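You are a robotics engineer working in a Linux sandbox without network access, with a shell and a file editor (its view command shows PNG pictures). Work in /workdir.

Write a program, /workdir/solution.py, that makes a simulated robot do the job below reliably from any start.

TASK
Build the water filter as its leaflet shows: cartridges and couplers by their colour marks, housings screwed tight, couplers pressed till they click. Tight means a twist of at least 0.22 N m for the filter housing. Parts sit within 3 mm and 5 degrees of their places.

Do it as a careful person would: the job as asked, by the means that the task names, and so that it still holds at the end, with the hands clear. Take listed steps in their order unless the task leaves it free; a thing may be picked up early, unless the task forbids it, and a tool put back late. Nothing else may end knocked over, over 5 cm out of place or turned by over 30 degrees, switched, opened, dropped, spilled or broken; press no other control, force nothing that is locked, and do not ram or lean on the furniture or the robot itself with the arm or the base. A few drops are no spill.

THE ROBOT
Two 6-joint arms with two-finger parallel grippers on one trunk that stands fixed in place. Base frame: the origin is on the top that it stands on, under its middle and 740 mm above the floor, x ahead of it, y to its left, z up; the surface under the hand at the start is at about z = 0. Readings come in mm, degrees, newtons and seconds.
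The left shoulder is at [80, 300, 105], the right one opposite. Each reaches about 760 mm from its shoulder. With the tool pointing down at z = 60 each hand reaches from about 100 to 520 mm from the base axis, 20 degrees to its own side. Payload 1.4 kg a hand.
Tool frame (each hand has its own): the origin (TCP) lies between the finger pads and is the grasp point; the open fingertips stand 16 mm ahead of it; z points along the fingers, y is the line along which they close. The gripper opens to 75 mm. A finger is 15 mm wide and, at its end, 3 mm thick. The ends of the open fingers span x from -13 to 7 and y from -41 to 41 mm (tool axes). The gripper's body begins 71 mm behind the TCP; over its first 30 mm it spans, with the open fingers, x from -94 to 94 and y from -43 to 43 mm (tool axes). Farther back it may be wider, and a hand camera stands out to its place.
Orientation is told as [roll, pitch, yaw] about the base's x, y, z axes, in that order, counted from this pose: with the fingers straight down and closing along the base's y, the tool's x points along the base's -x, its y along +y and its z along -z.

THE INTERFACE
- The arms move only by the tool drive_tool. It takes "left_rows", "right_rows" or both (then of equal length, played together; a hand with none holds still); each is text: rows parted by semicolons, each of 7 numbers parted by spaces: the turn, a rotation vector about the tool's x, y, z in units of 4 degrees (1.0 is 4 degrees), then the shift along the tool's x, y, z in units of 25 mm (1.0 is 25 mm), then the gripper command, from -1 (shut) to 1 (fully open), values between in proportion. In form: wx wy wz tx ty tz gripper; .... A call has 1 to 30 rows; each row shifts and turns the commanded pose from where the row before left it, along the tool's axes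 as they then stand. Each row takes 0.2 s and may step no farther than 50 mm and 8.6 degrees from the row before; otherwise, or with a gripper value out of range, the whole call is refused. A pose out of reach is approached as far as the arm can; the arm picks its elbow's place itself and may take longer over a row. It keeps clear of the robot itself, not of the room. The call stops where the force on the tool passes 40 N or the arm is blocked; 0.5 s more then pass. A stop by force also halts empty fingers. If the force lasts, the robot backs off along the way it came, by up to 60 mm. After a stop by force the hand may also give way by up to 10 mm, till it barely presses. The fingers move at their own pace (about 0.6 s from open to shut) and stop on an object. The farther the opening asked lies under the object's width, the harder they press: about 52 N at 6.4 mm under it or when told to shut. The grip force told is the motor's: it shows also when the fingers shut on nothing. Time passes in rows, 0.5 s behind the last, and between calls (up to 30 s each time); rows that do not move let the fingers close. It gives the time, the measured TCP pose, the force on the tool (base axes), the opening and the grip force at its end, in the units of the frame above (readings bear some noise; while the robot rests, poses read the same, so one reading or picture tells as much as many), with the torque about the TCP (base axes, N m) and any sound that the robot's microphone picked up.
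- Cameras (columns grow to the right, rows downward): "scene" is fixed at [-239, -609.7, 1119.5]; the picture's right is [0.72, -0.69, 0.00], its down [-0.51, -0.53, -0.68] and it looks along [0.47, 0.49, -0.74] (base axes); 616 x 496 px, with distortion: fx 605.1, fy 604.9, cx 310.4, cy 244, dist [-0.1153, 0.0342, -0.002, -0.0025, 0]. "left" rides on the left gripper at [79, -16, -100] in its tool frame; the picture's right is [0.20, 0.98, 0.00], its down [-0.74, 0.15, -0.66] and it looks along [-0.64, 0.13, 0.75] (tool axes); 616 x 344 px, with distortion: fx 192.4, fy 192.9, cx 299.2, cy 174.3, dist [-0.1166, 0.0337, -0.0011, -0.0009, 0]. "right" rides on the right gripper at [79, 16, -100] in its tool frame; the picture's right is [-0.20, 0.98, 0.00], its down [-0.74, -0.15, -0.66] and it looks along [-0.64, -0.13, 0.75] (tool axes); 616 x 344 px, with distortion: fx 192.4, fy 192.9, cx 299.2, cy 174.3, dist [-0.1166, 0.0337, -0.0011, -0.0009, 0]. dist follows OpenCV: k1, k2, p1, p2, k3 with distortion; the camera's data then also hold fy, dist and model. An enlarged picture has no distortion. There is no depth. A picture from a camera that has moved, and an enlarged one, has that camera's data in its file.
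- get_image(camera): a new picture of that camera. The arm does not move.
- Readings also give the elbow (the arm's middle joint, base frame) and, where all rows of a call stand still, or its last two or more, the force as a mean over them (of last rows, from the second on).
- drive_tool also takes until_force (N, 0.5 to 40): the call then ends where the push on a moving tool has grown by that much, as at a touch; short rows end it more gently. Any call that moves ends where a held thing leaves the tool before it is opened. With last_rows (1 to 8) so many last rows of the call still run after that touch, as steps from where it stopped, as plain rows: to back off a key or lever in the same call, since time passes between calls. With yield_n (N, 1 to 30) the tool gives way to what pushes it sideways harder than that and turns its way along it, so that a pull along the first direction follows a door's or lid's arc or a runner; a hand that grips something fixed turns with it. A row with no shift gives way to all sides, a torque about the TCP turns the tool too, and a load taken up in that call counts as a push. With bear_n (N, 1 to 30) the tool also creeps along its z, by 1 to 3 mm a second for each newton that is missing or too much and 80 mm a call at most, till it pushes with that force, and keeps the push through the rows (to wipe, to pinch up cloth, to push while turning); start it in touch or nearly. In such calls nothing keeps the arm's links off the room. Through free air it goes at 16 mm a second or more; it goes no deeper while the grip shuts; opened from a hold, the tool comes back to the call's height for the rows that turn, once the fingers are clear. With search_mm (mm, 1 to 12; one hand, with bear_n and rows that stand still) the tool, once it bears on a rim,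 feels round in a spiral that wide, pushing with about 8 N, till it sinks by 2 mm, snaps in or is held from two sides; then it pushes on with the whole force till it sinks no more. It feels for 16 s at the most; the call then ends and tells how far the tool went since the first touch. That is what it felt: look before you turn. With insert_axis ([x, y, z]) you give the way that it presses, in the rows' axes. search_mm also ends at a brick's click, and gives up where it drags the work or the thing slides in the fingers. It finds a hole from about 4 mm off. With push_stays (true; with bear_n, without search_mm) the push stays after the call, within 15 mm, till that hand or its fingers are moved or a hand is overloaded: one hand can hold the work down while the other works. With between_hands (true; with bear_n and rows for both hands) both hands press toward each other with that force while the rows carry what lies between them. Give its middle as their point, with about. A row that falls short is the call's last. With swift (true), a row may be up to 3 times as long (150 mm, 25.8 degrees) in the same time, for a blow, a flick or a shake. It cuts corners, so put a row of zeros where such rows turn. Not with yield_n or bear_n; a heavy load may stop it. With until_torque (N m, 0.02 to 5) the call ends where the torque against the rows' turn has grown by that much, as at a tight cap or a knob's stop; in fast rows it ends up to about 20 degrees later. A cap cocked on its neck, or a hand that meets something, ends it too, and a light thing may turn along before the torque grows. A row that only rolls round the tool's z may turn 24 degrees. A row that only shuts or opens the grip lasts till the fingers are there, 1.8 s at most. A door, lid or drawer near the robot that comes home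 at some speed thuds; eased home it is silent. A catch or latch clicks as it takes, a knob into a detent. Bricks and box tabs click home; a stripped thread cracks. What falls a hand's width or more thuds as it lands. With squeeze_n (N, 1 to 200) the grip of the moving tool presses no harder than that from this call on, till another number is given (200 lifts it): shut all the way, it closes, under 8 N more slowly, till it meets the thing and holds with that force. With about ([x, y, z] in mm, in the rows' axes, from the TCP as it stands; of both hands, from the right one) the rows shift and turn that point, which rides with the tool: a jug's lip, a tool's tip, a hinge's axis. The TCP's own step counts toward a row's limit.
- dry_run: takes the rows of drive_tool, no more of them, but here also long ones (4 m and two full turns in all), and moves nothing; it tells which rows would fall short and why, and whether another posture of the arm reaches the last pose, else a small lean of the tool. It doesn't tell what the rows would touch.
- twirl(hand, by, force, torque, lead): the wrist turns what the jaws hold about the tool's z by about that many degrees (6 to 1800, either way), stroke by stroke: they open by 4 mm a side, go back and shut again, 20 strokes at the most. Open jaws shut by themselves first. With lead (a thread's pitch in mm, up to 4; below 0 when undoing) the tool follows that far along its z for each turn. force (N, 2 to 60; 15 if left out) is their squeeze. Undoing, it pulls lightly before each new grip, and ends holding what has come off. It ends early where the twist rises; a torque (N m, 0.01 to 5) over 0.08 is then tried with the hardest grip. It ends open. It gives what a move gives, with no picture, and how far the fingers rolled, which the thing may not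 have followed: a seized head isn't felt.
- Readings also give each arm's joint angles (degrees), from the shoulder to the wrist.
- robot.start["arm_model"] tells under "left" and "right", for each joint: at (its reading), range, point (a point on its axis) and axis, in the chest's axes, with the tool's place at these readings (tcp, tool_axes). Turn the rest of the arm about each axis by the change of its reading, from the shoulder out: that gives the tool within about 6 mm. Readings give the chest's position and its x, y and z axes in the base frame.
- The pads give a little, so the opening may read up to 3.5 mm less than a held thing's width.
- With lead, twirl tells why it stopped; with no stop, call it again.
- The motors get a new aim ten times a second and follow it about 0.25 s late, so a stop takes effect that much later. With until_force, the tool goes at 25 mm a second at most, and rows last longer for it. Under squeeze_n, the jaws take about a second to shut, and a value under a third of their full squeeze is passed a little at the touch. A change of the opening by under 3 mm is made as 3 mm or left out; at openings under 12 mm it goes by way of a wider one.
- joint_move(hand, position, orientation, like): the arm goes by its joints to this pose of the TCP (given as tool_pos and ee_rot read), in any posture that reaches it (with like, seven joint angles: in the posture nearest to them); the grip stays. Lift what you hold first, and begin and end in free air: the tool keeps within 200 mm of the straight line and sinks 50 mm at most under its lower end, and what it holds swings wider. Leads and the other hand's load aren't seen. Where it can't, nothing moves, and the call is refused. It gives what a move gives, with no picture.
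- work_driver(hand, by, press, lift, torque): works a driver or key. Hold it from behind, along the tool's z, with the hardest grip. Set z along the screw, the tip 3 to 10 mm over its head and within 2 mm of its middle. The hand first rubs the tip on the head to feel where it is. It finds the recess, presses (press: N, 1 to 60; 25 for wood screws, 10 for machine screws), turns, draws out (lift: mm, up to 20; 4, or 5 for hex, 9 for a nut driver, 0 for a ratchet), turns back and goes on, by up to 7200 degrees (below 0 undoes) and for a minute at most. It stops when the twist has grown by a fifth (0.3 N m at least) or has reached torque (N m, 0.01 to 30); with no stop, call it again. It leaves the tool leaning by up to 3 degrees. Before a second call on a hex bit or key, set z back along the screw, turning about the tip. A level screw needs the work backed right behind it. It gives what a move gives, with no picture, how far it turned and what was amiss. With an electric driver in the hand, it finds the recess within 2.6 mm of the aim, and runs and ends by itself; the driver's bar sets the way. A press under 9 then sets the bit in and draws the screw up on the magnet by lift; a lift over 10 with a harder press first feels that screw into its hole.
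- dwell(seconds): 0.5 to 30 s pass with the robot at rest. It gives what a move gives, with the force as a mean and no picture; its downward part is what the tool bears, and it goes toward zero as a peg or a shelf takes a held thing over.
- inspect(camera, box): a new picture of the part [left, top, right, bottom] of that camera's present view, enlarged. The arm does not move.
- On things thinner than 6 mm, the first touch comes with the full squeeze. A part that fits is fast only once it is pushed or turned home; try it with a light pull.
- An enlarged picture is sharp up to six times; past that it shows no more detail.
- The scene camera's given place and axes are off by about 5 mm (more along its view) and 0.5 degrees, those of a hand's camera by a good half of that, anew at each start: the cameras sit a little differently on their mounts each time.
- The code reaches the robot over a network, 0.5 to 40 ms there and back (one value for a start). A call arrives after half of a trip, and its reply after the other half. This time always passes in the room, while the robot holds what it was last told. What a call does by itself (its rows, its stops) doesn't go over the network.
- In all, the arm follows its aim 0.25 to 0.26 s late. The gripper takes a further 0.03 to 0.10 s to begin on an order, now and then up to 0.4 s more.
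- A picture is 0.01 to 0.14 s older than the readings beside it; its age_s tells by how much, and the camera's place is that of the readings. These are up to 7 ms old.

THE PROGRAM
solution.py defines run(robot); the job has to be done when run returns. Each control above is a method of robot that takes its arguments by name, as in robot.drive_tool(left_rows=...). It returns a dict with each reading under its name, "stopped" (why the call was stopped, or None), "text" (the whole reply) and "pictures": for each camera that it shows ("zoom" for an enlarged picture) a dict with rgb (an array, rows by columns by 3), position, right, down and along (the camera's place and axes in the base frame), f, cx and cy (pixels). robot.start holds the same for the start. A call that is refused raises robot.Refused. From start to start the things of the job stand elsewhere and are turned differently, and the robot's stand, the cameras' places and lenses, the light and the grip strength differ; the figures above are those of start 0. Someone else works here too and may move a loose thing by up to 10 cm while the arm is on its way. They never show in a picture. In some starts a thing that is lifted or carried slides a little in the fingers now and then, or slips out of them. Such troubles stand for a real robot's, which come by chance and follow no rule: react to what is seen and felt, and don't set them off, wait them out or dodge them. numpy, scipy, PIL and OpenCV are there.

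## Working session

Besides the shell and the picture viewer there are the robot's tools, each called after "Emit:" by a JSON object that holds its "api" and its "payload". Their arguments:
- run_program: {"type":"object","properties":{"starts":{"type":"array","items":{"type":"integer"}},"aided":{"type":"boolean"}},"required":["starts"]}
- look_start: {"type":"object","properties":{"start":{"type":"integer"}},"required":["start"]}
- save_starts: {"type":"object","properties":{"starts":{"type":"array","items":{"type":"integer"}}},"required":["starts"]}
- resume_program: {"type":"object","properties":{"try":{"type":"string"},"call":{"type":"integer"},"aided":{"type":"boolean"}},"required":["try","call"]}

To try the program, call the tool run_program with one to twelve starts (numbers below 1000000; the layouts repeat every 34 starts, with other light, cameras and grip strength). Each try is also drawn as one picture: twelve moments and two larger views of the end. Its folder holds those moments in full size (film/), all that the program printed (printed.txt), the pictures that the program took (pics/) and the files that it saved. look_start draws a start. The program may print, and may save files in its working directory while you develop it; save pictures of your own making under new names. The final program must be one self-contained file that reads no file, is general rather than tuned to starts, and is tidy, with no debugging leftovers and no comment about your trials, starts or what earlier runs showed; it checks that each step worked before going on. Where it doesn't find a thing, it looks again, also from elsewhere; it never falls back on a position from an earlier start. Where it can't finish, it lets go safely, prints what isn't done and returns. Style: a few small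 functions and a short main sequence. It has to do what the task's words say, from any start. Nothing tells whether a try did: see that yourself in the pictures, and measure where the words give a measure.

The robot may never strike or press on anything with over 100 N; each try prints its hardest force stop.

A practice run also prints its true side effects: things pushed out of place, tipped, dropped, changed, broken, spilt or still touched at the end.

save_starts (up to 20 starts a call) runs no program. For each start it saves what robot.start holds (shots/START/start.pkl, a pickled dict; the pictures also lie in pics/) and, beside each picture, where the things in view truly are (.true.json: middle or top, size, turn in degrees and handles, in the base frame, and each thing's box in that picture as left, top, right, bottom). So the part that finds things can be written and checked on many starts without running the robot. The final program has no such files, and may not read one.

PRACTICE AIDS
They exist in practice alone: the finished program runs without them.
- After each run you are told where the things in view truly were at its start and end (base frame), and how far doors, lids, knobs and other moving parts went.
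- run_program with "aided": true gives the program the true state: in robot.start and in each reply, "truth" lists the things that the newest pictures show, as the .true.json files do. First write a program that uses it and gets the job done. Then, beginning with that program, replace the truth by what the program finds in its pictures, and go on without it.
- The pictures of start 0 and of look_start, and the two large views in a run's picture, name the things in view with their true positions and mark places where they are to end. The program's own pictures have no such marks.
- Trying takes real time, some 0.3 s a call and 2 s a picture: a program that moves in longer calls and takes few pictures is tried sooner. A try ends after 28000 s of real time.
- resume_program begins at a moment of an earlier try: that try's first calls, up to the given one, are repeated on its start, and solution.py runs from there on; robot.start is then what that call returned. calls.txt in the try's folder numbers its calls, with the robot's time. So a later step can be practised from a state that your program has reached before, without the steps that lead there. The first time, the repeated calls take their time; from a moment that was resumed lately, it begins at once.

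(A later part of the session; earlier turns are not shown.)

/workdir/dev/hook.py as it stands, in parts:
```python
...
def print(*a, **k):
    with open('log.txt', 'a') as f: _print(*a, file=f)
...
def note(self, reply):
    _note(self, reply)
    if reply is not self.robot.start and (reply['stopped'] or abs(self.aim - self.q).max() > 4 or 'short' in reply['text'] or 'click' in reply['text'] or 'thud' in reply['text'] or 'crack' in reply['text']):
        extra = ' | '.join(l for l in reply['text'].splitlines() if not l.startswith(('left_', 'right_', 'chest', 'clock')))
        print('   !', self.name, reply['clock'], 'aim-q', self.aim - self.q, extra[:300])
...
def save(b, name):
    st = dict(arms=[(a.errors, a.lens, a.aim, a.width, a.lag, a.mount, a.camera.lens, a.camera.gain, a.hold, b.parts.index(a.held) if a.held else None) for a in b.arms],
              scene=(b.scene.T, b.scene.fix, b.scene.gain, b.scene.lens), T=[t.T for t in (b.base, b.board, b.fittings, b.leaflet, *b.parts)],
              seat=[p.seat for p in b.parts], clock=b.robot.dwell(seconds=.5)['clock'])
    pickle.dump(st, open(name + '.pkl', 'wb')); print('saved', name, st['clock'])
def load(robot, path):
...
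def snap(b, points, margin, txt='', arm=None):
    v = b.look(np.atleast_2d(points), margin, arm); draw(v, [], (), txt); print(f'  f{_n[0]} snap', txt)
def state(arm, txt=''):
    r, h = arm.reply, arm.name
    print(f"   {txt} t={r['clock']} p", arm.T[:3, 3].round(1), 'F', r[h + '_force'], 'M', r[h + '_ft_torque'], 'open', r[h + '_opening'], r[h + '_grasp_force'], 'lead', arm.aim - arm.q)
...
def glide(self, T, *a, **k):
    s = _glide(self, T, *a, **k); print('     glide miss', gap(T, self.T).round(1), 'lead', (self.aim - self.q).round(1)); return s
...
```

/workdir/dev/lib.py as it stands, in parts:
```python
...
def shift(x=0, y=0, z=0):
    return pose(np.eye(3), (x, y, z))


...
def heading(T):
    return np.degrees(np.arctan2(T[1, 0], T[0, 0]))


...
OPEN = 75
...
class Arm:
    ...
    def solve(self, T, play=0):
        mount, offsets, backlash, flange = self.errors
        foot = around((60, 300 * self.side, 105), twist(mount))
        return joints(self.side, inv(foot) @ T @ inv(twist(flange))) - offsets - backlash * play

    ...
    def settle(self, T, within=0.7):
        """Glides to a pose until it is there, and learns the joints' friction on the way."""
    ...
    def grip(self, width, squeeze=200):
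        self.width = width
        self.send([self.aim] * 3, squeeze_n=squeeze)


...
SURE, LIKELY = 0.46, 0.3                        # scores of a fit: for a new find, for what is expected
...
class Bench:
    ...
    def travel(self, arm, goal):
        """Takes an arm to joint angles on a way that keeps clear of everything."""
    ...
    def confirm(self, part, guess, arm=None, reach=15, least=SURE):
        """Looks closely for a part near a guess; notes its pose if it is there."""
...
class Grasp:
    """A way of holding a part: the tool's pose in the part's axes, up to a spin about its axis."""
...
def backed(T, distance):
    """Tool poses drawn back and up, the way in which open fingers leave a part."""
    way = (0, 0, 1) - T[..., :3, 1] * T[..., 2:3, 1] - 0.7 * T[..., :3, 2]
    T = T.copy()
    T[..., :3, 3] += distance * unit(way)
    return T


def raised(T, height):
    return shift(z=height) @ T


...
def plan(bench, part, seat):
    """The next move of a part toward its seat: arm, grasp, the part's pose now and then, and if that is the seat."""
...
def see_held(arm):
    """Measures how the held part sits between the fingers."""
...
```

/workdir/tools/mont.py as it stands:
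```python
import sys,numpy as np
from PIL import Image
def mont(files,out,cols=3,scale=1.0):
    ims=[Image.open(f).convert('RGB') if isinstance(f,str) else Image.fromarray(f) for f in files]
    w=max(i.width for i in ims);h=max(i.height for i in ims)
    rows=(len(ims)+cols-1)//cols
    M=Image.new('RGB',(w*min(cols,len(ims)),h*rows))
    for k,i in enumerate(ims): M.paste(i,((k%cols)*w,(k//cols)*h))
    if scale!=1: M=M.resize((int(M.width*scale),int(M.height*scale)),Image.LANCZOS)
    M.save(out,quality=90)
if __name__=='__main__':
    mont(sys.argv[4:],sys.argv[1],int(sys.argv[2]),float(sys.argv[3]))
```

```bash
cd /workdir; cat src/6_plan.py src/7_moves.py; cat dev/hook.py dev/t2.py dev/t3.py; cat tools/build.sh tools/ed.py tools/fm.py; cat runs/017_start27/log.txt; tail -20 runs/017_start27/calls.txt
```

```text
# ---------------------------------------------------------------- planning

# Where a part is gripped: height on its axis, its width there, the pad's distance ahead of the TCP, a cost.
GRIPS = {'ring': [(1.5, 57, 12, 0)],
         'cartridge': [(82, 37, 3, 0), (58, 37, 3, 0.3)],
         'housing': [(119, 37, 8, 0.6), (93, 57, 3, 0), (66, 57, 3, 0.2)],
         'coupler': [(45, 11, 10, 0), (14, 25, 8, 0.3)]}
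RISE = {'ring': 35, 'cartridge': 40, 'housing': 115, 'coupler': 40}       # clears what it is put over
SPINS = hinge(2, np.arange(0, 360, 15))


class Grasp:
    """A way of holding a part: the tool's pose in the part's axes, up to a spin about its axis."""

    def __init__(self, height, width, pad, cost, tilt):
        self.T = shift(z=height) @ turn(y=-tilt) @ DOWN @ shift(1, 0, -pad)
        self.width, self.cost, self.tilt = width, cost, tilt
        self.opening = min(width + 24, OPEN)


def grasps_of(part, arm):
    """The grasps in which only the pads touch the part."""
    tilts = range(-20, 41, 10) if part.kind == 'ring' else range(-90, 91, 10)
    model, found = part.at(np.eye(4)), []
    for grasp in (Grasp(*grip, tilt) for grip in GRIPS[part.kind] for tilt in tilts):
        balls = moved(grasp.T, np.vstack([finger_balls(grasp.width + 7), arm.palm]))
        if (model.distance(balls[:, :3]) > balls[:, 3]).all():
            found.append(grasp)
    return found


def backed(T, distance):
    """Tool poses drawn back and up, the way in which open fingers leave a part."""
    way = (0, 0, 1) - T[..., :3, 1] * T[..., 2:3, 1] - 0.7 * T[..., :3, 2]
    T = T.copy()
    T[..., :3, 3] += distance * unit(way)
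    return T


def raised(T, height):
    return shift(z=height) @ T


def rate(bench, arm, part, grasps, poses, rise=40):
    """The cost of each grasp on the part in each pose; infinite where it cannot be done."""
    tools = poses[:, None] @ np.array([grasp.T for grasp in grasps])
    q = arm.solve(np.array([tools, backed(tools, 25), backed(tools, 60), raised(tools, rise)]))
    room, costs = leeway(q).min(0), np.full(tools.shape[:2], np.inf)
    possible = (room > 3) & (tools[..., 2, 2] < 0.1) & (abs(tools[..., 2, 1]) < 0.55)
    for opening in {grasp.opening for grasp in grasps}:
        chosen = possible & [grasp.opening == opening for grasp in grasps]
        if chosen.any():
            balls = arm.balls(q[:3, chosen], opening)
            balls[1:, ..., 3] += 2
            gaps = bench.clearance(None, balls, part, limit=25).min(0)
            costs[chosen] = np.where(gaps > -2, 4 * np.exp(-gaps.clip(-2) / 4), np.inf)
    return costs + 3 * np.exp(-room / 5) + 2 * abs(tools[..., 2, 1]) + [grasp.cost for grasp in grasps]


def free_spots(bench, part):
    """Level places with room around them, well apart."""
    points = np.mgrid[170:520:15, -380:480:15, 0:1].reshape(3, -1).T.astype(float)
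    on_board = np.array([bench.board.distance(points + (*way[:2], 8)) < 0 for way in (part.radius + 12) * circle(8)])
    points[:, 2] = BOARD_TOP * on_board[0]
    room = np.min([thing.distance(points + (0, 0, 3)) for thing in bench.things(part, bench.board)], axis=0)
    room = np.where(on_board.all(0) == on_board.any(0), room.clip(None, 80), 0) - abs(points[:, 1] - 30) / 30
    spots = []
    while len(spots) < 12 and room.max() > part.radius + 8:
        spots.append(points[room.argmax()])
        room[norm(points - spots[-1], axis=1) < 75] = 0
    return spots


def resting_states(bench, part):
    """Ways to put a part down for a new grip, each as its possible poses."""
    states = []
    for x, y, floor in free_spots(bench, part):
        states.append(standing(part, x, y, floor).T @ SPINS[::2])
        for laid in (lying(part, x, y, floor, angle) for angle in range(0, 360, 45) if part.kind != 'ring'):
            axis = apply(laid.T, np.linspace((0, 0, 0), (0, 0, part.length), 6))
            level = all(bench.floor(point) == floor for point in axis)
            if level and min(t.distance(axis).min() for t in bench.things(part, bench.board)) > part.radius + 10:
                states.append(laid.T[None])
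    return states


def plan(bench, part, seat):
    """The next move of a part toward its seat: arm, grasp, the part's pose now and then, and if that is the seat."""
    grasps = grasps_of(part, bench.arms[0])
    flips = [np.eye(4), shift(z=part.length) @ turn(y=180)][:1 + (part.kind == 'cartridge' and not part.upright)]
    starts, ends = np.vstack([part.T @ flip @ SPINS for flip in flips]), seat @ SPINS

    def table(poses, rise=40):
        return np.stack([rate(bench, arm, part, grasps, poses, rise) for arm in bench.arms], 1)

    lowest = np.array([apply(inv(grasp.T), (0, 0, -10))[0] for grasp in grasps])        # toward the edge of the view
    picks = table(starts)
    puts = table(ends, RISE[part.kind]) + np.clip((lowest - 35) / 15, 0, 4) + [abs(g.tilt) / 100 for g in grasps]
    onward, targets = puts.min(0), [(ends, puts)]
    if (picks.min(0) + onward).min() > 6 and (states := resting_states(bench, part)):
        tables = np.split(table(np.vstack(states)), np.cumsum([len(state) for state in states])[:-1])
        best = np.array([t.min(0) for t in tables])
        for _ in range(2):
            values = (best + onward).min((1, 2)) + 3
            onward = np.minimum(onward, (best + values[:, None, None]).min(0))
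        targets += [(state, t + value) for state, t, value in zip(states, tables, values)]
    totals = picks.min(0) + onward
    if not np.isfinite(totals.min()):
        raise Trouble(f'no way to bring the {part.name} to its place')
    a, g = np.unravel_index(totals.argmin(), totals.shape)
    poses, costs = min(targets, key=lambda target: target[1][:, a, g].min())
    return bench.arms[a], grasps[g], starts[picks[:, a, g].argmin()], poses[costs[:, a, g].argmin()], poses is ends


# ------------------------------------------------------- taking and putting

SQUEEZE = {'ring': 2, 'cartridge': 25, 'housing': 30, 'coupler': 40}


def see_base(bench, arm, point):
    """Measures the base as this arm sees it around a point."""
    view = arm.look(point + np.array([(0, 0, 0.0)]), 95)
    view.screens += [arm.held.at(arm.T @ arm.hold)] if arm.held else []
    others = bench.things(bench.base, bench.board, bench.fittings)
    base, score = search(view, [bench.base], 8, others, spread=(6, 6, 3, 0.5, 0.5, 2))
    if score > 0.2:
        bench.move_base(base.T)
    return score > 0.2


def see_held(arm):
    """Measures how the held part sits between the fingers."""
    part = arm.held.at(arm.hold)
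    view = arm.look(apply(arm.T, part.cloud), 10).within(arm.T)
    found, score = fit_held(view, part)
    if score > 0.2:
        arm.hold = aligned(found.T, arm.hold)
    return score > 0.2


def fit_held(view, part):
    spread = (5, 1.5, 5, 1.5, 8, 1.5)
    coarse, _ = fit(view.shrunk(0.5), part, spread, (), (12, 9, 7, 5, 3))
    return fit(view, coarse, spread, (), (6, 4, 3, 2, 2))


def pick(bench, arm, part, grasp, where):
    """Takes a part that lies in the pose where."""
    for other in bench.arms:
        if other is not arm:
            bench.park(other)
    part.T, arm.width = where, grasp.opening
    bench.travel(arm, arm.solve(backed(where @ grasp.T, 60)))
    for distance in (20, 0):
        if not bench.confirm(part, part, arm, 10, LIKELY):
            part.T = None
            raise Trouble(f'the {part.name} is no longer in its place')
        if norm(part.centre - part.at(where).centre) > 15 or lean(part.T, where) > 12:
            raise Trouble(f'the {part.name} lies elsewhere')
        arm.settle(backed(part.T @ grasp.T, distance), 1.5)
    arm.grip(0, SQUEEZE[part.kind])
    arm.held, arm.hold = part, inv(arm.T) @ part.T
    arm.hold[1, 3] = 0 if part.kind == 'ring' else arm.hold[1, 3]
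    arm.check(arm.glide(raised(arm.T, 40)))




# ------------------------------------------------------------ dev only
import pickle, time, traceback, os
np.set_printoptions(precision=2, suppress=True, linewidth=170)
_n = [0]
_print = print
def print(*a, **k):
    with open('log.txt', 'a') as f: _print(*a, file=f)
def draw(view, things, others=(), txt=''):
    im = np.ascontiguousarray(np.clip(view.rgb, 0, 255).astype('u1'))
    for t in things:
        p, u, n, c, _ = outline(view, t, [*others, *view.screens])
        if len(u) == 0: continue
        d, w = match_edges(view, u, n, c, 2)
        for a, b, e in zip(u, w, d): cv2.circle(im, (int(a[0] + .5), int(a[1] + .5)), 1, (0, 255, 0) if b > .3 and abs(e) < 1.5 else (255, 0, 255), -1)
    _n[0] += 1
    cv2.putText(im, f'{_n[0]} {txt}', (4, 20), 0, .6, (255, 255, 0), 2)
    cv2.imwrite(f'f{_n[0]:03d}.jpg', im[..., ::-1])
_search = search
def search(view, guesses, reach, others=(), tries=4, spread=None):
    t, s = _search(view, guesses, reach, others, tries, spread)
    if tries != 3:
        draw(view, [t], others, f'{t.name} {s:.2f}')
        print(f'  f{_n[0]} {t.name} n{len(guesses)} s{s:.2f} at', t.centre.round(1), 'moved', (t.centre - guesses[0].centre).round(1), 'lean %.1f' % lean(t.T, np.eye(4)))
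    return t, s
_note = Arm.note
def note(self, reply):
    _note(self, reply)
    if reply is not self.robot.start and (reply['stopped'] or abs(self.aim - self.q).max() > 4 or 'short' in reply['text'] or 'click' in reply['text'] or 'thud' in reply['text'] or 'crack' in reply['text']):
        extra = ' | '.join(l for l in reply['text'].splitlines() if not l.startswith(('left_', 'right_', 'chest', 'clock')))
        print('   !', self.name, reply['clock'], 'aim-q', self.aim - self.q, extra[:300])
Arm.note = note
def save(b, name):
    st = dict(arms=[(a.errors, a.lens, a.aim, a.width, a.lag, a.mount, a.camera.lens, a.camera.gain, a.hold, b.parts.index(a.held) if a.held else None) for a in b.arms],
              scene=(b.scene.T, b.scene.fix, b.scene.gain, b.scene.lens), T=[t.T for t in (b.base, b.board, b.fittings, b.leaflet, *b.parts)],
              seat=[p.seat for p in b.parts], clock=b.robot.dwell(seconds=.5)['clock'])
    pickle.dump(st, open(name + '.pkl', 'wb')); print('saved', name, st['clock'])
def load(robot, path):
    st = pickle.load(open(path, 'rb'))
    robot.start['pictures'] = dict(scene=st['scene'][3], left=st['arms'][0][6], right=st['arms'][1][6])
    b = Bench(robot)
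    for a, s in zip(b.arms, st['arms']):
        a.errors, a.lens, a.aim, a.width, a.lag, a.mount, a.camera.lens, a.camera.gain, a.hold, held = s
        a.held = None if held is None else b.parts[held]; a.note(robot.start)
    b.scene.T, b.scene.fix, b.scene.gain, _ = st['scene']
    for t, T in zip((b.base, b.board, b.fittings, b.leaflet, *b.parts), st['T']): t.T = T
    for p, s in zip(b.parts, st['seat']): p.seat = s
    return b
_fit_held = fit_held
def fit_held(view, part):
    t, s = _fit_held(view, part); draw(view, [t], (), f'held {t.name} {s:.2f}')
    print(f'  f{_n[0]} held {t.name} s{s:.2f} change', gap(part.T, aligned(t.T, part.T)))
    return t, s
def snap(b, points, margin, txt='', arm=None):
    v = b.look(np.atleast_2d(points), margin, arm); draw(v, [], (), txt); print(f'  f{_n[0]} snap', txt)
def state(arm, txt=''):
    r, h = arm.reply, arm.name
    print(f"   {txt} t={r['clock']} p", arm.T[:3, 3].round(1), 'F', r[h + '_force'], 'M', r[h + '_ft_torque'], 'open', r[h + '_opening'], r[h + '_grasp_force'], 'lead', arm.aim - arm.q)
_glide = Arm.glide
def glide(self, T, *a, **k):
    s = _glide(self, T, *a, **k); print('     glide miss', gap(T, self.T).round(1), 'lead', (self.aim - self.q).round(1)); return s
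Arm.glide = glide
def run(robot):
    b = Bench(robot)
    try:
        for arm in b.arms: arm.rise()
        for arm in b.arms: b.park(arm)
        b.find_board(); b.find_base()
        for p, x in zip(b.parts, RESTS): b.confirm(p, p.at(b.board.T @ shift(x, -105, 21)))
        b.survey(); print('missing', [p.name for p in b.missing()], time.process_time())
        for arm in b.arms:
            b.calibrate(arm); print(arm.errors, arm.lens[:3, 3], time.process_time(), arm.reply['clock']); b.park(arm)
        save(b, 'cal')
    except Exception: print(traceback.format_exc())
def run(robot):
    b = load(robot, '/workdir/runs/016_start27/cal.pkl')
    try:
        ring = b.parts[0]; seat = shift(85, 0, 0)
        arm, g, A, B, last = plan(b, ring, b.base.T @ raised(seat, 4)); print(arm.name, g.tilt, heading(A), heading(B), last)
        pick(b, arm, ring, g, A); state(arm, 'lifted')
        see_held(arm); snap(b, arm.T[:3, 3], 45, 'ring held')
        B = inv(b.base.T) @ B
        b.travel(arm, arm.solve(raised(b.base.T @ B, 35) @ inv(arm.hold)))
        for h in (16, 12):
            see_base(b, arm, (b.base.T @ B)[:3, 3]); see_held(arm)
            arm.settle(raised(b.base.T @ B, h) @ inv(arm.hold)); state(arm)
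        arm.check(arm.glide(b.base.T @ B @ inv(arm.hold), 5)); state(arm, 'down')
        see_held(arm)
        arm.grip(OPEN); arm.held = None
        arm.glide(backed(arm.T, 50)); b.confirm(ring, ring.at(b.base.T @ seat), arm, 10, LIKELY); print(gap(b.base.T @ seat, ring.T))
    except Exception: print(traceback.format_exc())
#!/bin/bash
cd /workdir; cat src/*.py "$@" > solution.py; cat src/*.py > dev/lib.py
import glob
def sub(*pairs):
    """Replace each old text (must occur exactly once in src/) by the new one."""
    files={f:open(f).read() for f in glob.glob('/workdir/src/*.py')}
    for old,new in zip(pairs[::2],pairs[1::2]):
        hits=[f for f,s in files.items() for _ in range(s.count(old))]
        assert len(hits)==1,(len(hits),old)
        files[hits[0]]=files[hits[0]].replace(old,new)
    for f,s in files.items(): open(f,'w').write(s)
def func(name,new,indent='    ',file='*'):
    """Replace a whole def by new text."""
    import re
    hits=[]
    for f in glob.glob(f'/workdir/src/{file}*.py'):
        s=open(f).read()
        hits+=[(f,s,m) for m in re.finditer(rf'^{indent}def {name}\(.*\n(?:(?:{indent} .*)?\n)*?(?=\n*(?:^{indent}\S|^\S|\Z))',s,re.M)]
    assert len(hits)==1,(name,len(hits))
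    f,s,m=hits[0]; open(f,'w').write(s[:m.start()]+new.lstrip('\n')+s[m.end():])
import sys; sys.path+=['/workdir/tools']
from mont import mont
import glob
# fm.py run:n,n,n run:n ...  [cols scale]
F=[];cols,scale=3,.8
for a in sys.argv[1:]:
    if ':' not in a: cols,scale=int(a.split(',')[0]),float(a.split(',')[1]); continue
    r,ns=a.split(':'); d=glob.glob(f'/workdir/runs/{r}*')[0] if '_' not in r else '/workdir/runs/'+r.replace('_','_start')
    for n in ns.split(','):
        if '-' in n: F+=[f'{d}/f{i:03d}.jpg' for i in range(int(n.split('-')[0]),int(n.split('-')[1])+1)]
        else: F.append(f'{d}/f{int(n):03d}.jpg')
mont(F,'/workdir/pics/a.jpg',cols,scale)
left -10 -106.69505601863331 99.10131874215753 True
  f1 black ring n1 s0.85 at [276.8 196.4  22. ] moved [ 3.   7.5 -4.2] lean 1.0
     glide miss [-0.1  0.6 -2.7  0.5  0.5 -0.3] lead [-0.4  0.5  1.  -1.   1.  -0.5]
     glide miss [ 0.6  0.   1.8 -0.1 -0.   0.1] lead [-0.3 -1.1 -0.7  0.7  1.1  0.9]
  f2 black ring n1 s0.84 at [277.4 197.3  22. ] moved [0.5 0.9 0.1] lean 1.0
     glide miss [-0.6  0.1  0.2 -0.1 -0.3  0. ] lead [-0.4  0.9  0.7 -0.8  0.8 -0.7]
   ! left 249.8 aim-q [-0.34 -1.37 -1.67  2.07  0.79 -0.49] left joints allow a turn about the tool's z of: [50.0, -200.0] | stopped in row 5 (left hand): the held thing left the tool; the commanded pose is now the measured one
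     glide miss [ 0.7 -0.2 -5.1 -0.2 -0.1 -0.1] lead [0. 0. 0. 0. 0. 0.]
Traceback (most recent call last):
  File "solution.py", line 1194, in run
    pick(b, arm, ring, g, A); state(arm, 'lifted')
    ~~~~^^^^^^^^^^^^^^^^^^^^
  File "solution.py", line 1123, in pick
    arm.check(arm.glide(raised(arm.T, 40)))
    ~~~~~~~~~^^^^^^^^^^^^^^^^^^^^^^^^^^^^^^
  File "solution.py", line 762, in check
    raise Trouble(f'the {self.name} arm was stopped: {stopped}')
<run_path>.Trouble: the left arm was stopped: stopped in row 5 (left hand): the held thing left the tool; the commanded pose is now the measured one

102 210.8 s dwell
103 210.9 s inspect
104 218.1 s drive_tool
105 224.7 s drive_tool
106 226.0 s drive_tool
107 227.1 s dwell
108 228.1 s joint_move
109 229.0 s joint_move
110 229.9 s joint_move
111 236.5 s drive_tool
112 238.0 s drive_tool
113 239.0 s dwell
114 239.0 s inspect
115 241.1 s drive_tool
116 242.3 s drive_tool
117 243.3 s dwell
118 243.3 s inspect
119 245.0 s drive_tool
120 247.5 s drive_tool
121 249.8 s drive_tool
```

View /workdir/start0/pics/000_scene.png

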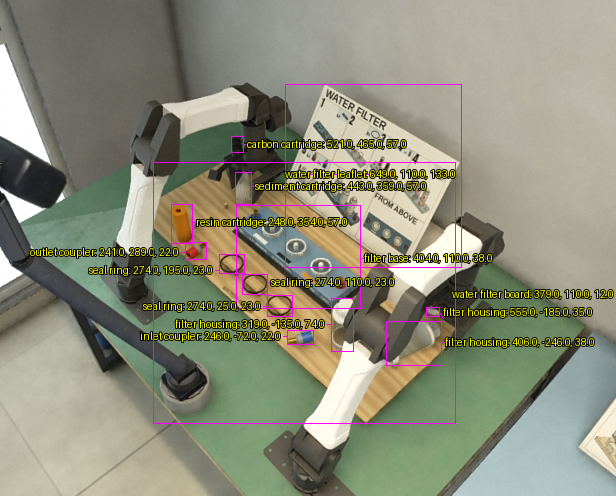

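```bash
cd /workdir; ls runs/017_start27 runs/017_start27/film; cat runs/017_start27/printed.txt | head -30; python tools/fm.py 017_27:1-2 2,1.0
```

```text
runs/017_start27:
calls.txt
f001.jpg
f002.jpg
film
film.png
log.txt
pics
printed.txt
solution.py

runs/017_start27/film:
00_0s.png
01_24s.png
02_37s.png
03_59s.png
04_83s.png
05_93s.png
06_114s.png
07_130s.png
08_158s.png
09_191s.png
10_218s.png
11_250s.png
```

View /workdir/pics/a.jpg

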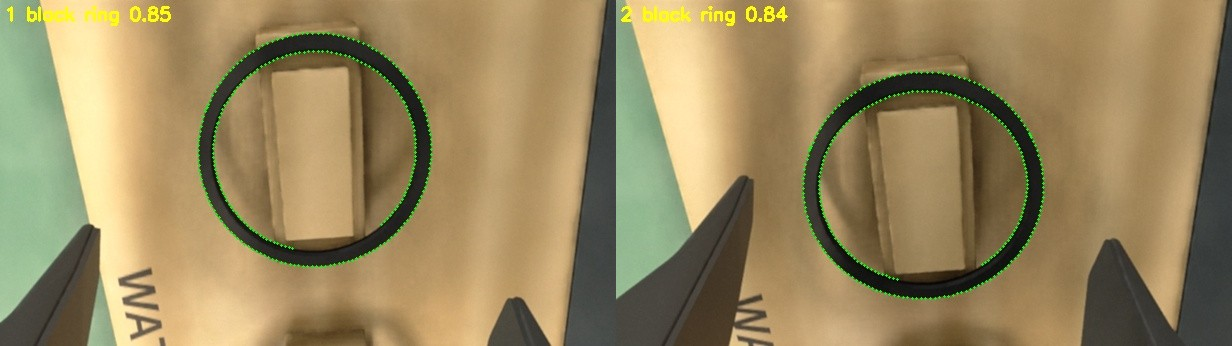

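```bash
cd /workdir; cat > dev/t3.py <<'EOF'
def run(robot):
    b = load(robot, '/workdir/runs/016_start27/cal.pkl')
    try:
        ring = b.parts[0]; seat = shift(85, 0, 0)
        arm, g, A, B, last = plan(b, ring, b.base.T @ raised(seat, 4)); print(arm.name, g.tilt, heading(A), heading(B), last)
        ring.T, arm.width = A, g.opening
        b.travel(arm, arm.solve(backed(A @ g.T, 60)))
        for d in (20, 0):
            b.confirm(ring, ring, arm, 10, LIKELY); arm.settle(backed(ring.T @ g.T, d), 1.5)
        save(b, 'pre')
        snap(b, arm.T[:3, 3], 45, 'before', arm); snap(b, arm.T[:3, 3], 45, 'before')
        for sq in (1, 2, 4, 8):
            arm.grip(0, sq); state(arm, f'sq{sq}'); print(arm.reply['text'])
            arm.note(robot.dwell(seconds=2)); state(arm, 'dwell')
            snap(b, arm.T[:3, 3], 45, f'sq{sq}', arm)
            T = arm.T
            s = arm.glide(raised(T, 12), 3); state(arm, f'up {s}')
            snap(b, arm.T[:3, 3], 45, f'up sq{sq}', arm)
            arm.settle(T, 1.5); arm.grip(OPEN)
            b.confirm(ring, ring, arm, 10, LIKELY); arm.settle(ring.T @ g.T, 1.5)
    except Exception: print(traceback.format_exc())
EOF
tools/build.sh dev/hook.py dev/t3.py
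```

```text
(no output)
```

Emit:
{"api": "resume_program", "payload": {"try": "016_start27", "call": 107}}

```text
start 27: the program ran to its end; ended at 315 s after 70 calls; force stops 1, the hardest at 40 N; side effects: filter ring0 is still touched; picture: runs/018_start27/film.png
truly, at the start (base frame, mm): filter base middle [417.0, 81.0, 38.0], turned 70.0 degrees; seal ring middle [262.0, 194.0, 23.0], turned -91.0 degrees; sediment cartridge middle [344.0, 362.0, 57.0], turned -149.0 degrees; seal ring middle [260.0, 109.0, 23.0], turned -91.0 degrees; carbon cartridge middle [459.0, 439.0, 57.0], turned -69.0 degrees; seal ring middle [258.0, 24.0, 23.0], turned -91.0 degrees; resin cartridge middle [271.0, 330.0, 57.0], turned 52.0 degrees; filter housing middle [470.0, -140.0, 74.0], turned -91.0 degrees; filter housing middle [455.0, -252.0, 38.0], turned -52.0 degrees; filter housing middle [300.0, -137.0, 74.0], turned -91.0 degrees; inlet coupler middle [193.0, -83.0, 22.0], turned 161.0 degrees; outlet coupler middle [217.0, 267.0, 22.0], turned -47.0 degrees; water filter board middle [365.0, 107.0, 12.0], turned -91.0 degrees; water filter leaflet middle [649.0, 110.0, 133.0], turned -90.0 degrees; new impeller middle [239.0, -670.0, 13.0], turned -90.0 degrees
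truly, at the end (base frame, mm): filter base middle [417.0, 81.0, 38.0], turned 70.0 degrees; seal ring middle [236.0, 205.0, 25.0], turned -92.0 degrees; sediment cartridge middle [344.0, 362.0, 57.0], turned -149.0 degrees; seal ring middle [260.0, 110.0, 23.0], turned -91.0 degrees; seal ring middle [258.0, 25.0, 23.0], turned -91.0 degrees; resin cartridge middle [271.0, 330.0, 57.0], turned 52.0 degrees; filter housing middle [470.0, -140.0, 74.0], turned -91.0 degrees; filter housing middle [477.0, -236.0, 37.0], turned 36.0 degrees; filter housing middle [300.0, -136.0, 74.0], turned -91.0 degrees; inlet coupler middle [194.0, -78.0, 21.0], turned 72.0 degrees; outlet coupler middle [221.0, 270.0, 21.0], turned 42.0 degrees; water filter board middle [365.0, 107.0, 12.0], turned -91.0 degrees; water filter leaflet middle [649.0, 110.0, 133.0], turned -90.0 degrees
```

```bash
cd /workdir; cat runs/018_start27/log.txt | cut -c1-260; python tools/fm.py 018_27:3-11 3,0.8
```

```text
left -10 -106.69505601863331 99.10131874215753 True
  f1 black ring n1 s0.85 at [276.7 196.5  21.9] moved [ 2.9  7.7 -4.3] lean 1.0
     glide miss [-0.6 -0.4 -3.6  0.7  0.5 -0.3] lead [-0.7  0.3  1.  -0.9  0.9 -0.9]
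     glide miss [-1.  -0.4  0.3 -0.4  0.5 -0.1] lead [-0.5 -1.1 -1.   0.8 -0.7 -0.5]
  f2 black ring n1 s0.81 at [276.5 196.2  21.4] moved [-0.3 -0.4 -0.5] lean 0.5
     glide miss [ 0.3  1.7  1.5 -0.2 -0.4  0.2] lead [-0.2  0.9  0.7 -0.9  0.7 -0.3]
     glide miss [-1.5 -0.7 -1.1 -0.   0.5 -0.4] lead [ 0.2  0.8 -1.1  0.7 -0.6 -0.3]
     glide miss [ 2.1 -1.4  1.  -0.4 -0.4  0.2] lead [-0.  -1.1 -0.7 -0.7  0.8  0.7]
     glide miss [ 0.8 -0.1  0.8 -0.1 -0.4 -0.2] lead [ 0.2 -0.9  0.6  0.9  0.7 -0. ]
saved pre 249.5
  f3 snap before
  f4 snap before
   sq1 t=253.2 p [276.5 195.4  34.4] F [3.1, -3.8, -0.1] M [-0.1, 0.01, 0.11] open 54.8 5.5 lead [ 0.24 -0.68  0.49  0.84  0.64  0.06]
clock: 253.2
left_tool_pos: [262.4, 199.8, 33.8]
left_ee_rot: [-3.6, 8.4, -107.3]
left_force: [3.1, -3.8, -0.1]
left_mean force: [3.81, -3.67, -0.24]
left_ft_torque: [-0.1, 0.01, 0.11]
left_opening: 54.8
left_grasp_force: 5.5
left_joint angles: [41.2, 3.0, 0.0, 125.0, 58.7, 96.2, -65.5]
left_elbow: [85.9, 278.0, 369.1]
right_tool_pos: [-211.8, -142.0, 736.0]
right_ee_rot: [179.4, 11.5, 150.6]
right_force: [0.9, 0.0, 1.5]
right_mean force: [0.05, -0.17, 1.92]
right_ft_torque: [0.01, 0.03, 0.02]
right_opening: 75.1
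right_grasp_force: 0.0
right_joint angles: [-30.4, -50.5, 0.0, 34.2, 4.8, 90.8, 1.0]
right_elbow: [-97.8, -207.0, 273.0]
left joints allow a turn about the tool's z of: [50.0, -200.0]
chest position: [0.1, -0.0, 104.9]
chest axes: [[1.0, 0.0, 0.0], [0.0, 1.0, 0.0], [0.0, 0.0, 1.0]]
   dwell t=255.7 p [276.5 195.5  34.4] F [3.8, -3.8, 1.4] M [-0.11, 0.0, 0.06] open 54.8 5.1 lead [ 0.26 -0.66  0.48  0.84  0.64  0.08]
  f5 snap sq1
   ! left 258.7 aim-q [-0.04 -1.22 -1.02  1.13  0.67 -0.39] left joints allow a turn about the tool's z of: [50.0, -200.0] | stopped in row 6 (left hand): the held thing left the tool; the commanded pose is now the measured one
     glide miss [-1.4  0.9 -2.8  0.3  0.3  0.3] lead [0. 0. 0. 0. 0. 0.]
   up stopped in row 6 (left hand): the held thing left the tool; the commanded pose is now the measured one t=258.7 p [274.8 196.1  43.6] F [-0.1, -0.4, -1.3] M [0.0, 0.0, 0.0] open 38.9 0.0 lead [0. 0. 0. 0. 0. 0.]
  f6 snap up sq1
     glide miss [-0.2  0.1  4.8  0.4  0.   0.2] lead [-0.2  0.9  1.6 -2.1  0.3 -0.4]
     glide miss [-0.5  0.1  4.2  0.2  0.1  0.3] lead [-0.   1.   2.4 -3.4 -0.6 -0.4]
     glide miss [-0.6  0.3  4.3  0.1 -0.5 -0.1] lead [-0.3  1.6  2.4 -2.9 -1.  -0.6]
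     glide miss [-0.6  0.4  4.3  0.1 -0.5 -0.1] lead [-0.2  1.6  2.4 -2.9 -1.  -0.8]
  f7 black ring n1 s0.14 at [266.5 204.6  21.4] moved [-9.9  8.5 -0. ] lean 0.7
     glide miss [-2.   0.5 -2.1  0.1  0.2 -0.2] lead [-0.4 -0.8 -1.3  1.2 -0.9  0.8]
     glide miss [ 0.2  0.8 -1.6  0.6  0.3  0.1] lead [-0.4  0.9 -1.1  1.1  0.4  0.6]
   sq2 t=274.4 p [276.6 195.9  32.2] F [-3.5, 0.8, 0.3] M [-0.03, -0.13, 0.08] open 28.6 4.0 lead [-0.2   0.57 -0.68  0.83  0.35 -0.72]
clock: 274.4
left_tool_pos: [262.3, 200.0, 31.8]
left_ee_rot: [-4.4, 9.1, -105.8]
left_force: [-3.5, 0.8, 0.3]
left_mean force: [-4.32, 2.24, -0.72]
left_ft_torque: [-0.03, -0.13, 0.08]
left_opening: 28.6
left_grasp_force: 4.0
left_joint angles: [41.1, 4.5, 0.0, 124.2, 59.2, 96.3, -63.9]
left_elbow: [91.0, 273.0, 368.1]
right_tool_pos: [-212.3, -141.8, 735.6]
right_ee_rot: [179.4, 11.6, 150.6]
right_force: [1.1, -0.9, -2.0]
right_mean force: [1.07, -0.69, -1.88]
right_ft_torque: [0.0, -0.04, 0.03]
right_opening: 75.1
right_grasp_force: 0.0
right_joint angles: [-30.4, -50.6, 0.0, 34.4, 4.6, 90.8, 1.0]
right_elbow: [-98.9, -207.0, 272.8]
left joints allow a turn about the tool's z of: [50.0, -200.0]
chest position: [0.1, -0.0, 104.9]
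chest axes: [[1.0, 0.0, 0.0], [0.0, 1.0, 0.0], [0.0, 0.0, 1.0]]
   dwell t=276.9 p [276.6 195.9  32.2] F [-3.8, 0.9, 0.3] M [-0.03, -0.1, 0.08] open 28.6 3.8 lead [-0.2   0.57 -0.68  0.83  0.35 -0.72]
  f8 snap sq2
   ! left 280.0 aim-q [-0.36 -1.28 -1.15  1.5   0.39 -0.78] left joints allow a turn about the tool's z of: [50.0, -200.0] | stopped in row 5 (left hand): the held thing left the tool; the commanded pose is now the measured one
     glide miss [ 0.6 -0.7 -2.4  0.1  0.1  0. ] lead [0. 0. 0. 0. 0. 0.]
   up stopped in row 5 (left hand): the held thing left the tool; the commanded pose is now the measured one t=280.0 p [277.3 195.2  41.8] F [-1.2, -0.5, -0.5] M [-0.02, -0.01, 0.0] open 10.8 0.1 lead [0. 0. 0. 0. 0. 0.]
  f9 snap up sq2
     glide miss [ 0.2 -0.2  9.2  0.2 -0.8 -0.3] lead [-0.5  2.1  3.1 -3.8 -0.2 -0.1]
     glide miss [-0.3 -0.5  8.9 -0.2 -0.8 -0.4] lead [-0.7  2.4  2.8 -3.6 -1.3 -0.7]
     glide miss [-0.4 -0.5  8.9 -0.3 -0.8 -0.5] lead [-1.   2.5  2.7 -3.5 -1.7 -0.7]
     glide miss [-0.5 -0.4  8.7 -0.3 -0.9 -0.1] lead [-1.2  2.5  2.7 -3.5 -2.   0.5]
   ! left 287.2 aim-q [-1.09  1.33  1.09 -1.48 -2.15  0.5 ] left joints allow a turn about the tool's z of: [50.0, -200.0] | stops so far: 1, the hardest at 40 N | stopped in row 1 (left hand): the force on the tool passed its limit at 40 N (the readings are f
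  f10 black ring n1 s0.02 at [268.5 181.2  21.4] moved [ -8.  -14.9  -0. ] lean 0.5
     glide miss [ 0.  -4.6  7.3 -1.5  0.5  0.3] lead [ 0.4 -0.2  0.5 -0.4 -0.5 -0.8]
     glide miss [-3.1 -0.3 -4.6  0.   1.2  0. ] lead [ 0.4  1.7  2.  -2.1  1.2 -0.8]
     glide miss [ 0.3 -1.3  6.5  0.1  0.4 -0.2] lead [ 0.4 -0.1  0.4 -0.7  1.4 -0.6]
     glide miss [-1.   0.1  1.2  0.2  0.1  0.1] lead [ 0.3  1.8  2.1 -2.6  1.3  0.2]
   sq4 t=298.0 p [275.3 195.1  34.2] F [0.0, -0.4, 3.6] M [-0.08, 0.04, 0.17] open 27.8 5.0 lead [ 0.26  1.72  2.09 -2.22  1.06 -1.34]
clock: 298.0
left_tool_pos: [261.8, 199.0, 33.4]
left_ee_rot: [-3.4, 8.7, -105.5]
left_force: [0.0, -0.4, 3.6]
left_mean force: [1.17, 0.12, 2.94]
left_ft_torque: [-0.08, 0.04, 0.17]
left_opening: 27.8
left_grasp_force: 5.0
left_joint angles: [41.3, 3.5, 0.0, 124.7, 58.7, 96.3, -63.6]
left_elbow: [87.1, 276.1, 369.0]
right_tool_pos: [-212.7, -141.8, 735.2]
right_ee_rot: [179.4, 11.6, 150.6]
right_force: [-0.3, -0.5, -0.3]
right_mean force: [0.31, -0.31, -0.67]
right_ft_torque: [0.0, -0.04, 0.0]
right_opening: 75.1
right_grasp_force: 0.1
right_joint angles: [-30.4, -50.6, 0.0, 34.5, 4.6, 90.8, 1.0]
right_elbow: [-99.0, -206.9, 272.2]
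left joints allow a turn about the tool's z of: [50.0, -200.0]
chest position: [0.1, -0.0, 104.9]
chest axes: [[1.0, 0.0, 0.0], [0.0, 1.0, 0.0], [0.0, 0.0, 1.0]]
stops so far: 1, the hardest at 40 N
   dwell t=300.6 p [275.3 195.2  34.1] F [0.3, -0.1, 4.5] M [-0.03, 0.11, 0.17] open 27.8 4.7 lead [ 0.26  1.75  2.03 -2.18  1.04 -1.24]
  f11 snap sq4
   ! left 303.2 aim-q [-0.77 -0.68 -0.32  0.74  1.05 -0.03] left joints allow a turn about the tool's z of: [50.0, -200.0] | stops so far: 1, the hardest at 40 N | stopped in row 4 (left hand): the held thing left the tool; the commanded pose is now the measur
     glide miss [ 2.4 -1.3  0.6  0.1  0.2 -0.3] lead [0. 0. 0. 0. 0. 0.]
   up stopped in row 4 (left hand): the held thing left the tool; the commanded pose is now the measured one t=303.2 p [277.7 193.9  46.7] F [0.7, 0.7, 0.5] M [0.03, -0.01, -0.01] open 11.1 0.0 lead [0. 0. 0. 0. 0. 0.]
  f12 snap up sq4
     glide miss [ 1.2  0.6  7.2  0.7 -0.8 -0.8] lead [-0.3  2.5  2.8 -3.5  0.1  0.5]
     glide miss [ 0.5  0.2  6.7  0.5 -0.6 -0.5] lead [-1.3  2.5  2.9 -3.5 -1.3  0.6]
     glide miss [ 0.2  0.2  6.7  0.5 -0.6 -0.3] lead [-1.2  3.1  2.9 -3.6 -2.   0.5]
     glide miss [ 0.3  0.1  6.6  0.5 -0.4 -0.6] lead [-1.2  3.2  3.  -3.6 -2.6 -0.4]
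   ! left 310.6 aim-q [-0.2   3.16  3.88  2.42 -6.49  1.53] left joints allow a turn about the tool's z of: [50.0, -200.0] | stops so far: 1, the hardest at 40 N
  f13 black ring n1 s0.02 at [264.8 190.9  21. ] moved [-11.6  -5.3  -0.4] lean 0.5
   ! left 314.5 aim-q [ 0.32  3.14  3.8   5.7  -6.95  1.14] left joints allow a turn about the tool's z of: [50.0, -200.0] | stops so far: 1, the hardest at 40 N
     glide miss [ 34.  -11.2  15.   -1.5  -9.2  -0.9] lead [ 0.1  0.2  0.2  0.7 -0.   0.1]
Traceback (most recent call last):
  File "solution.py", line 1208, in run
    b.confirm(ring, ring, arm, 10, LIKELY); arm.settle(ring.T @ g.T, 1.5)
                                            ~~~~~~~~~~^^^^^^^^^^^^^^^^^^^
  File "solution.py", line 751, in settle
    self.check(self.glide(T))
    ~~~~~~~~~~^^^^^^^^^^^^^^^
  File "solution.py", line 762, in check
    raise Trouble(f'the {self.name} arm was stopped: {stopped}')
<run_path>.Trouble: the left arm was stopped: it fell short
```

View /workdir/pics/a.jpg

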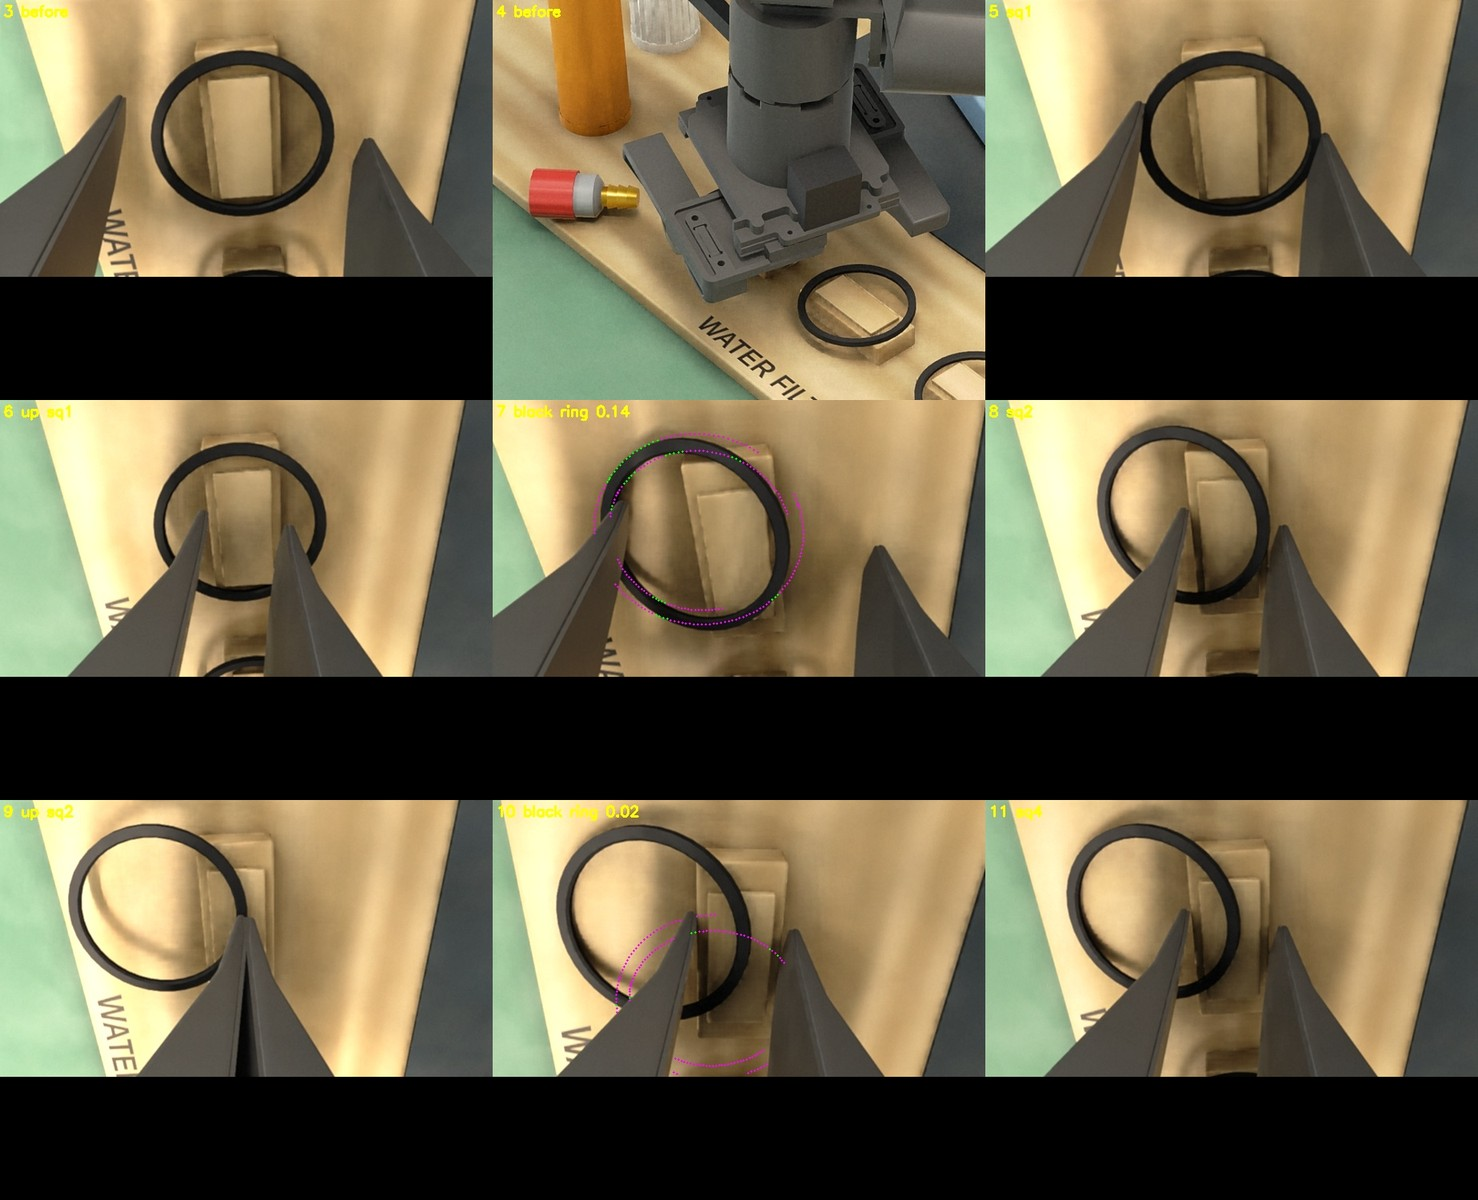

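```bash
cd /workdir; grep -n "249.5" runs/018_start27/calls.txt; python - <<'EOF'
import sys; sys.path+=['tools']
from mont import mont
import glob
F=sorted(glob.glob('runs/017_start27/film/*'))
G=sorted(glob.glob('runs/018_start27/film/*'))
mont([F[i] for i in (0,3,6,9,10,11)]+[G[i] for i in (8,9,11)],'pics/a.jpg',3,.8)
print(G)
EOF
```

```text
123:123 249.5 s dwell
['runs/018_start27/film/00_226s.png', 'runs/018_start27/film/01_238s.png', 'runs/018_start27/film/02_238s.png', 'runs/018_start27/film/03_251s.png', 'runs/018_start27/film/04_265s.png', 'runs/018_start27/film/05_265s.png', 'runs/018_start27/film/06_280s.png', 'runs/018_start27/film/07_280s.png', 'runs/018_start27/film/08_298s.png', 'runs/018_start27/film/09_314s.png', 'runs/018_start27/film/10_314s.png', 'runs/018_start27/film/11_315s.png']
```

View /workdir/pics/a.jpg

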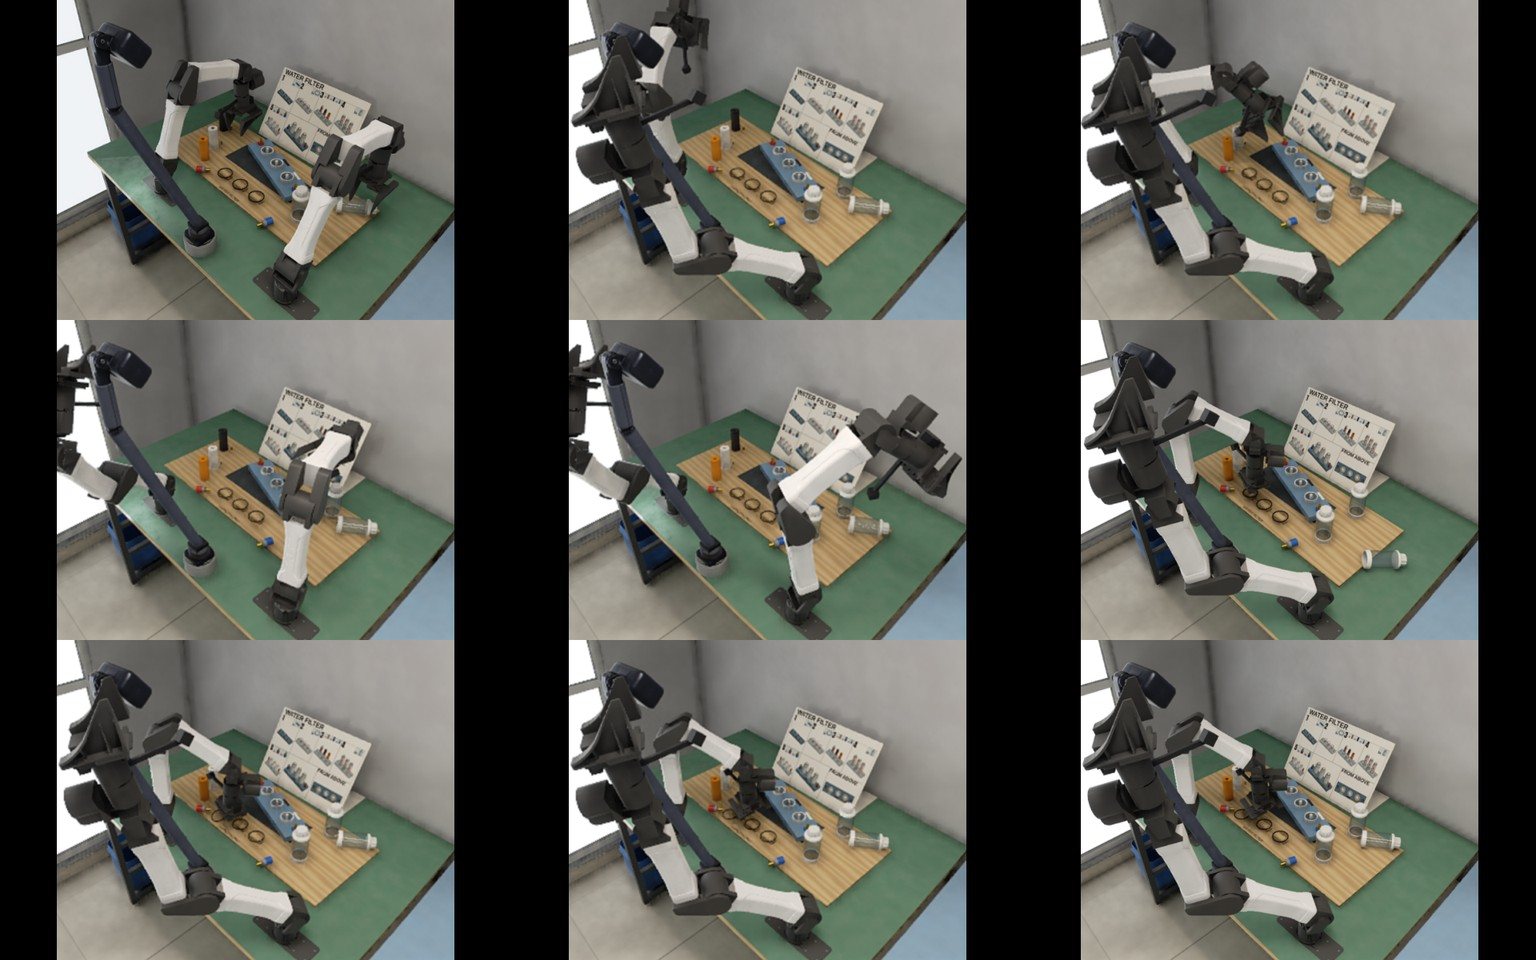

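```bash
cd /workdir; cat > dev/t3.py <<'EOF'
def run(robot):
    b = load(robot, '/workdir/runs/018_start27/pre.pkl')
    try:
        ring = b.parts[0]; arm = b.arms[0]
        for pad, sq in ((8, 1), (8, 4), (5, 1)):
            g = Grasp(1.5, 57, pad, 0, -10)
            b.confirm(ring, ring, arm, 10, LIKELY); arm.settle(ring.T @ g.T, 1.5)
            arm.grip(0, sq); state(arm, f'sq{sq}')
            snap(b, arm.T[:3, 3], 45, f'sq{sq}', arm)
            T = arm.T; arm.held, arm.hold = ring, inv(T) @ ring.T
            s = arm.glide(raised(T, 20), 3); state(arm, f'up {s}')
            if s: arm.grip(OPEN); arm.held = None; continue
            see_held(arm)
            arm.note(robot.dwell(seconds=10)); state(arm)
            see_held(arm)
            arm.settle(T, 1.5); arm.grip(OPEN); arm.held = None
    except Exception: print(traceback.format_exc())
EOF
tools/build.sh dev/hook.py dev/t3.py
```

```text
(no output)
```

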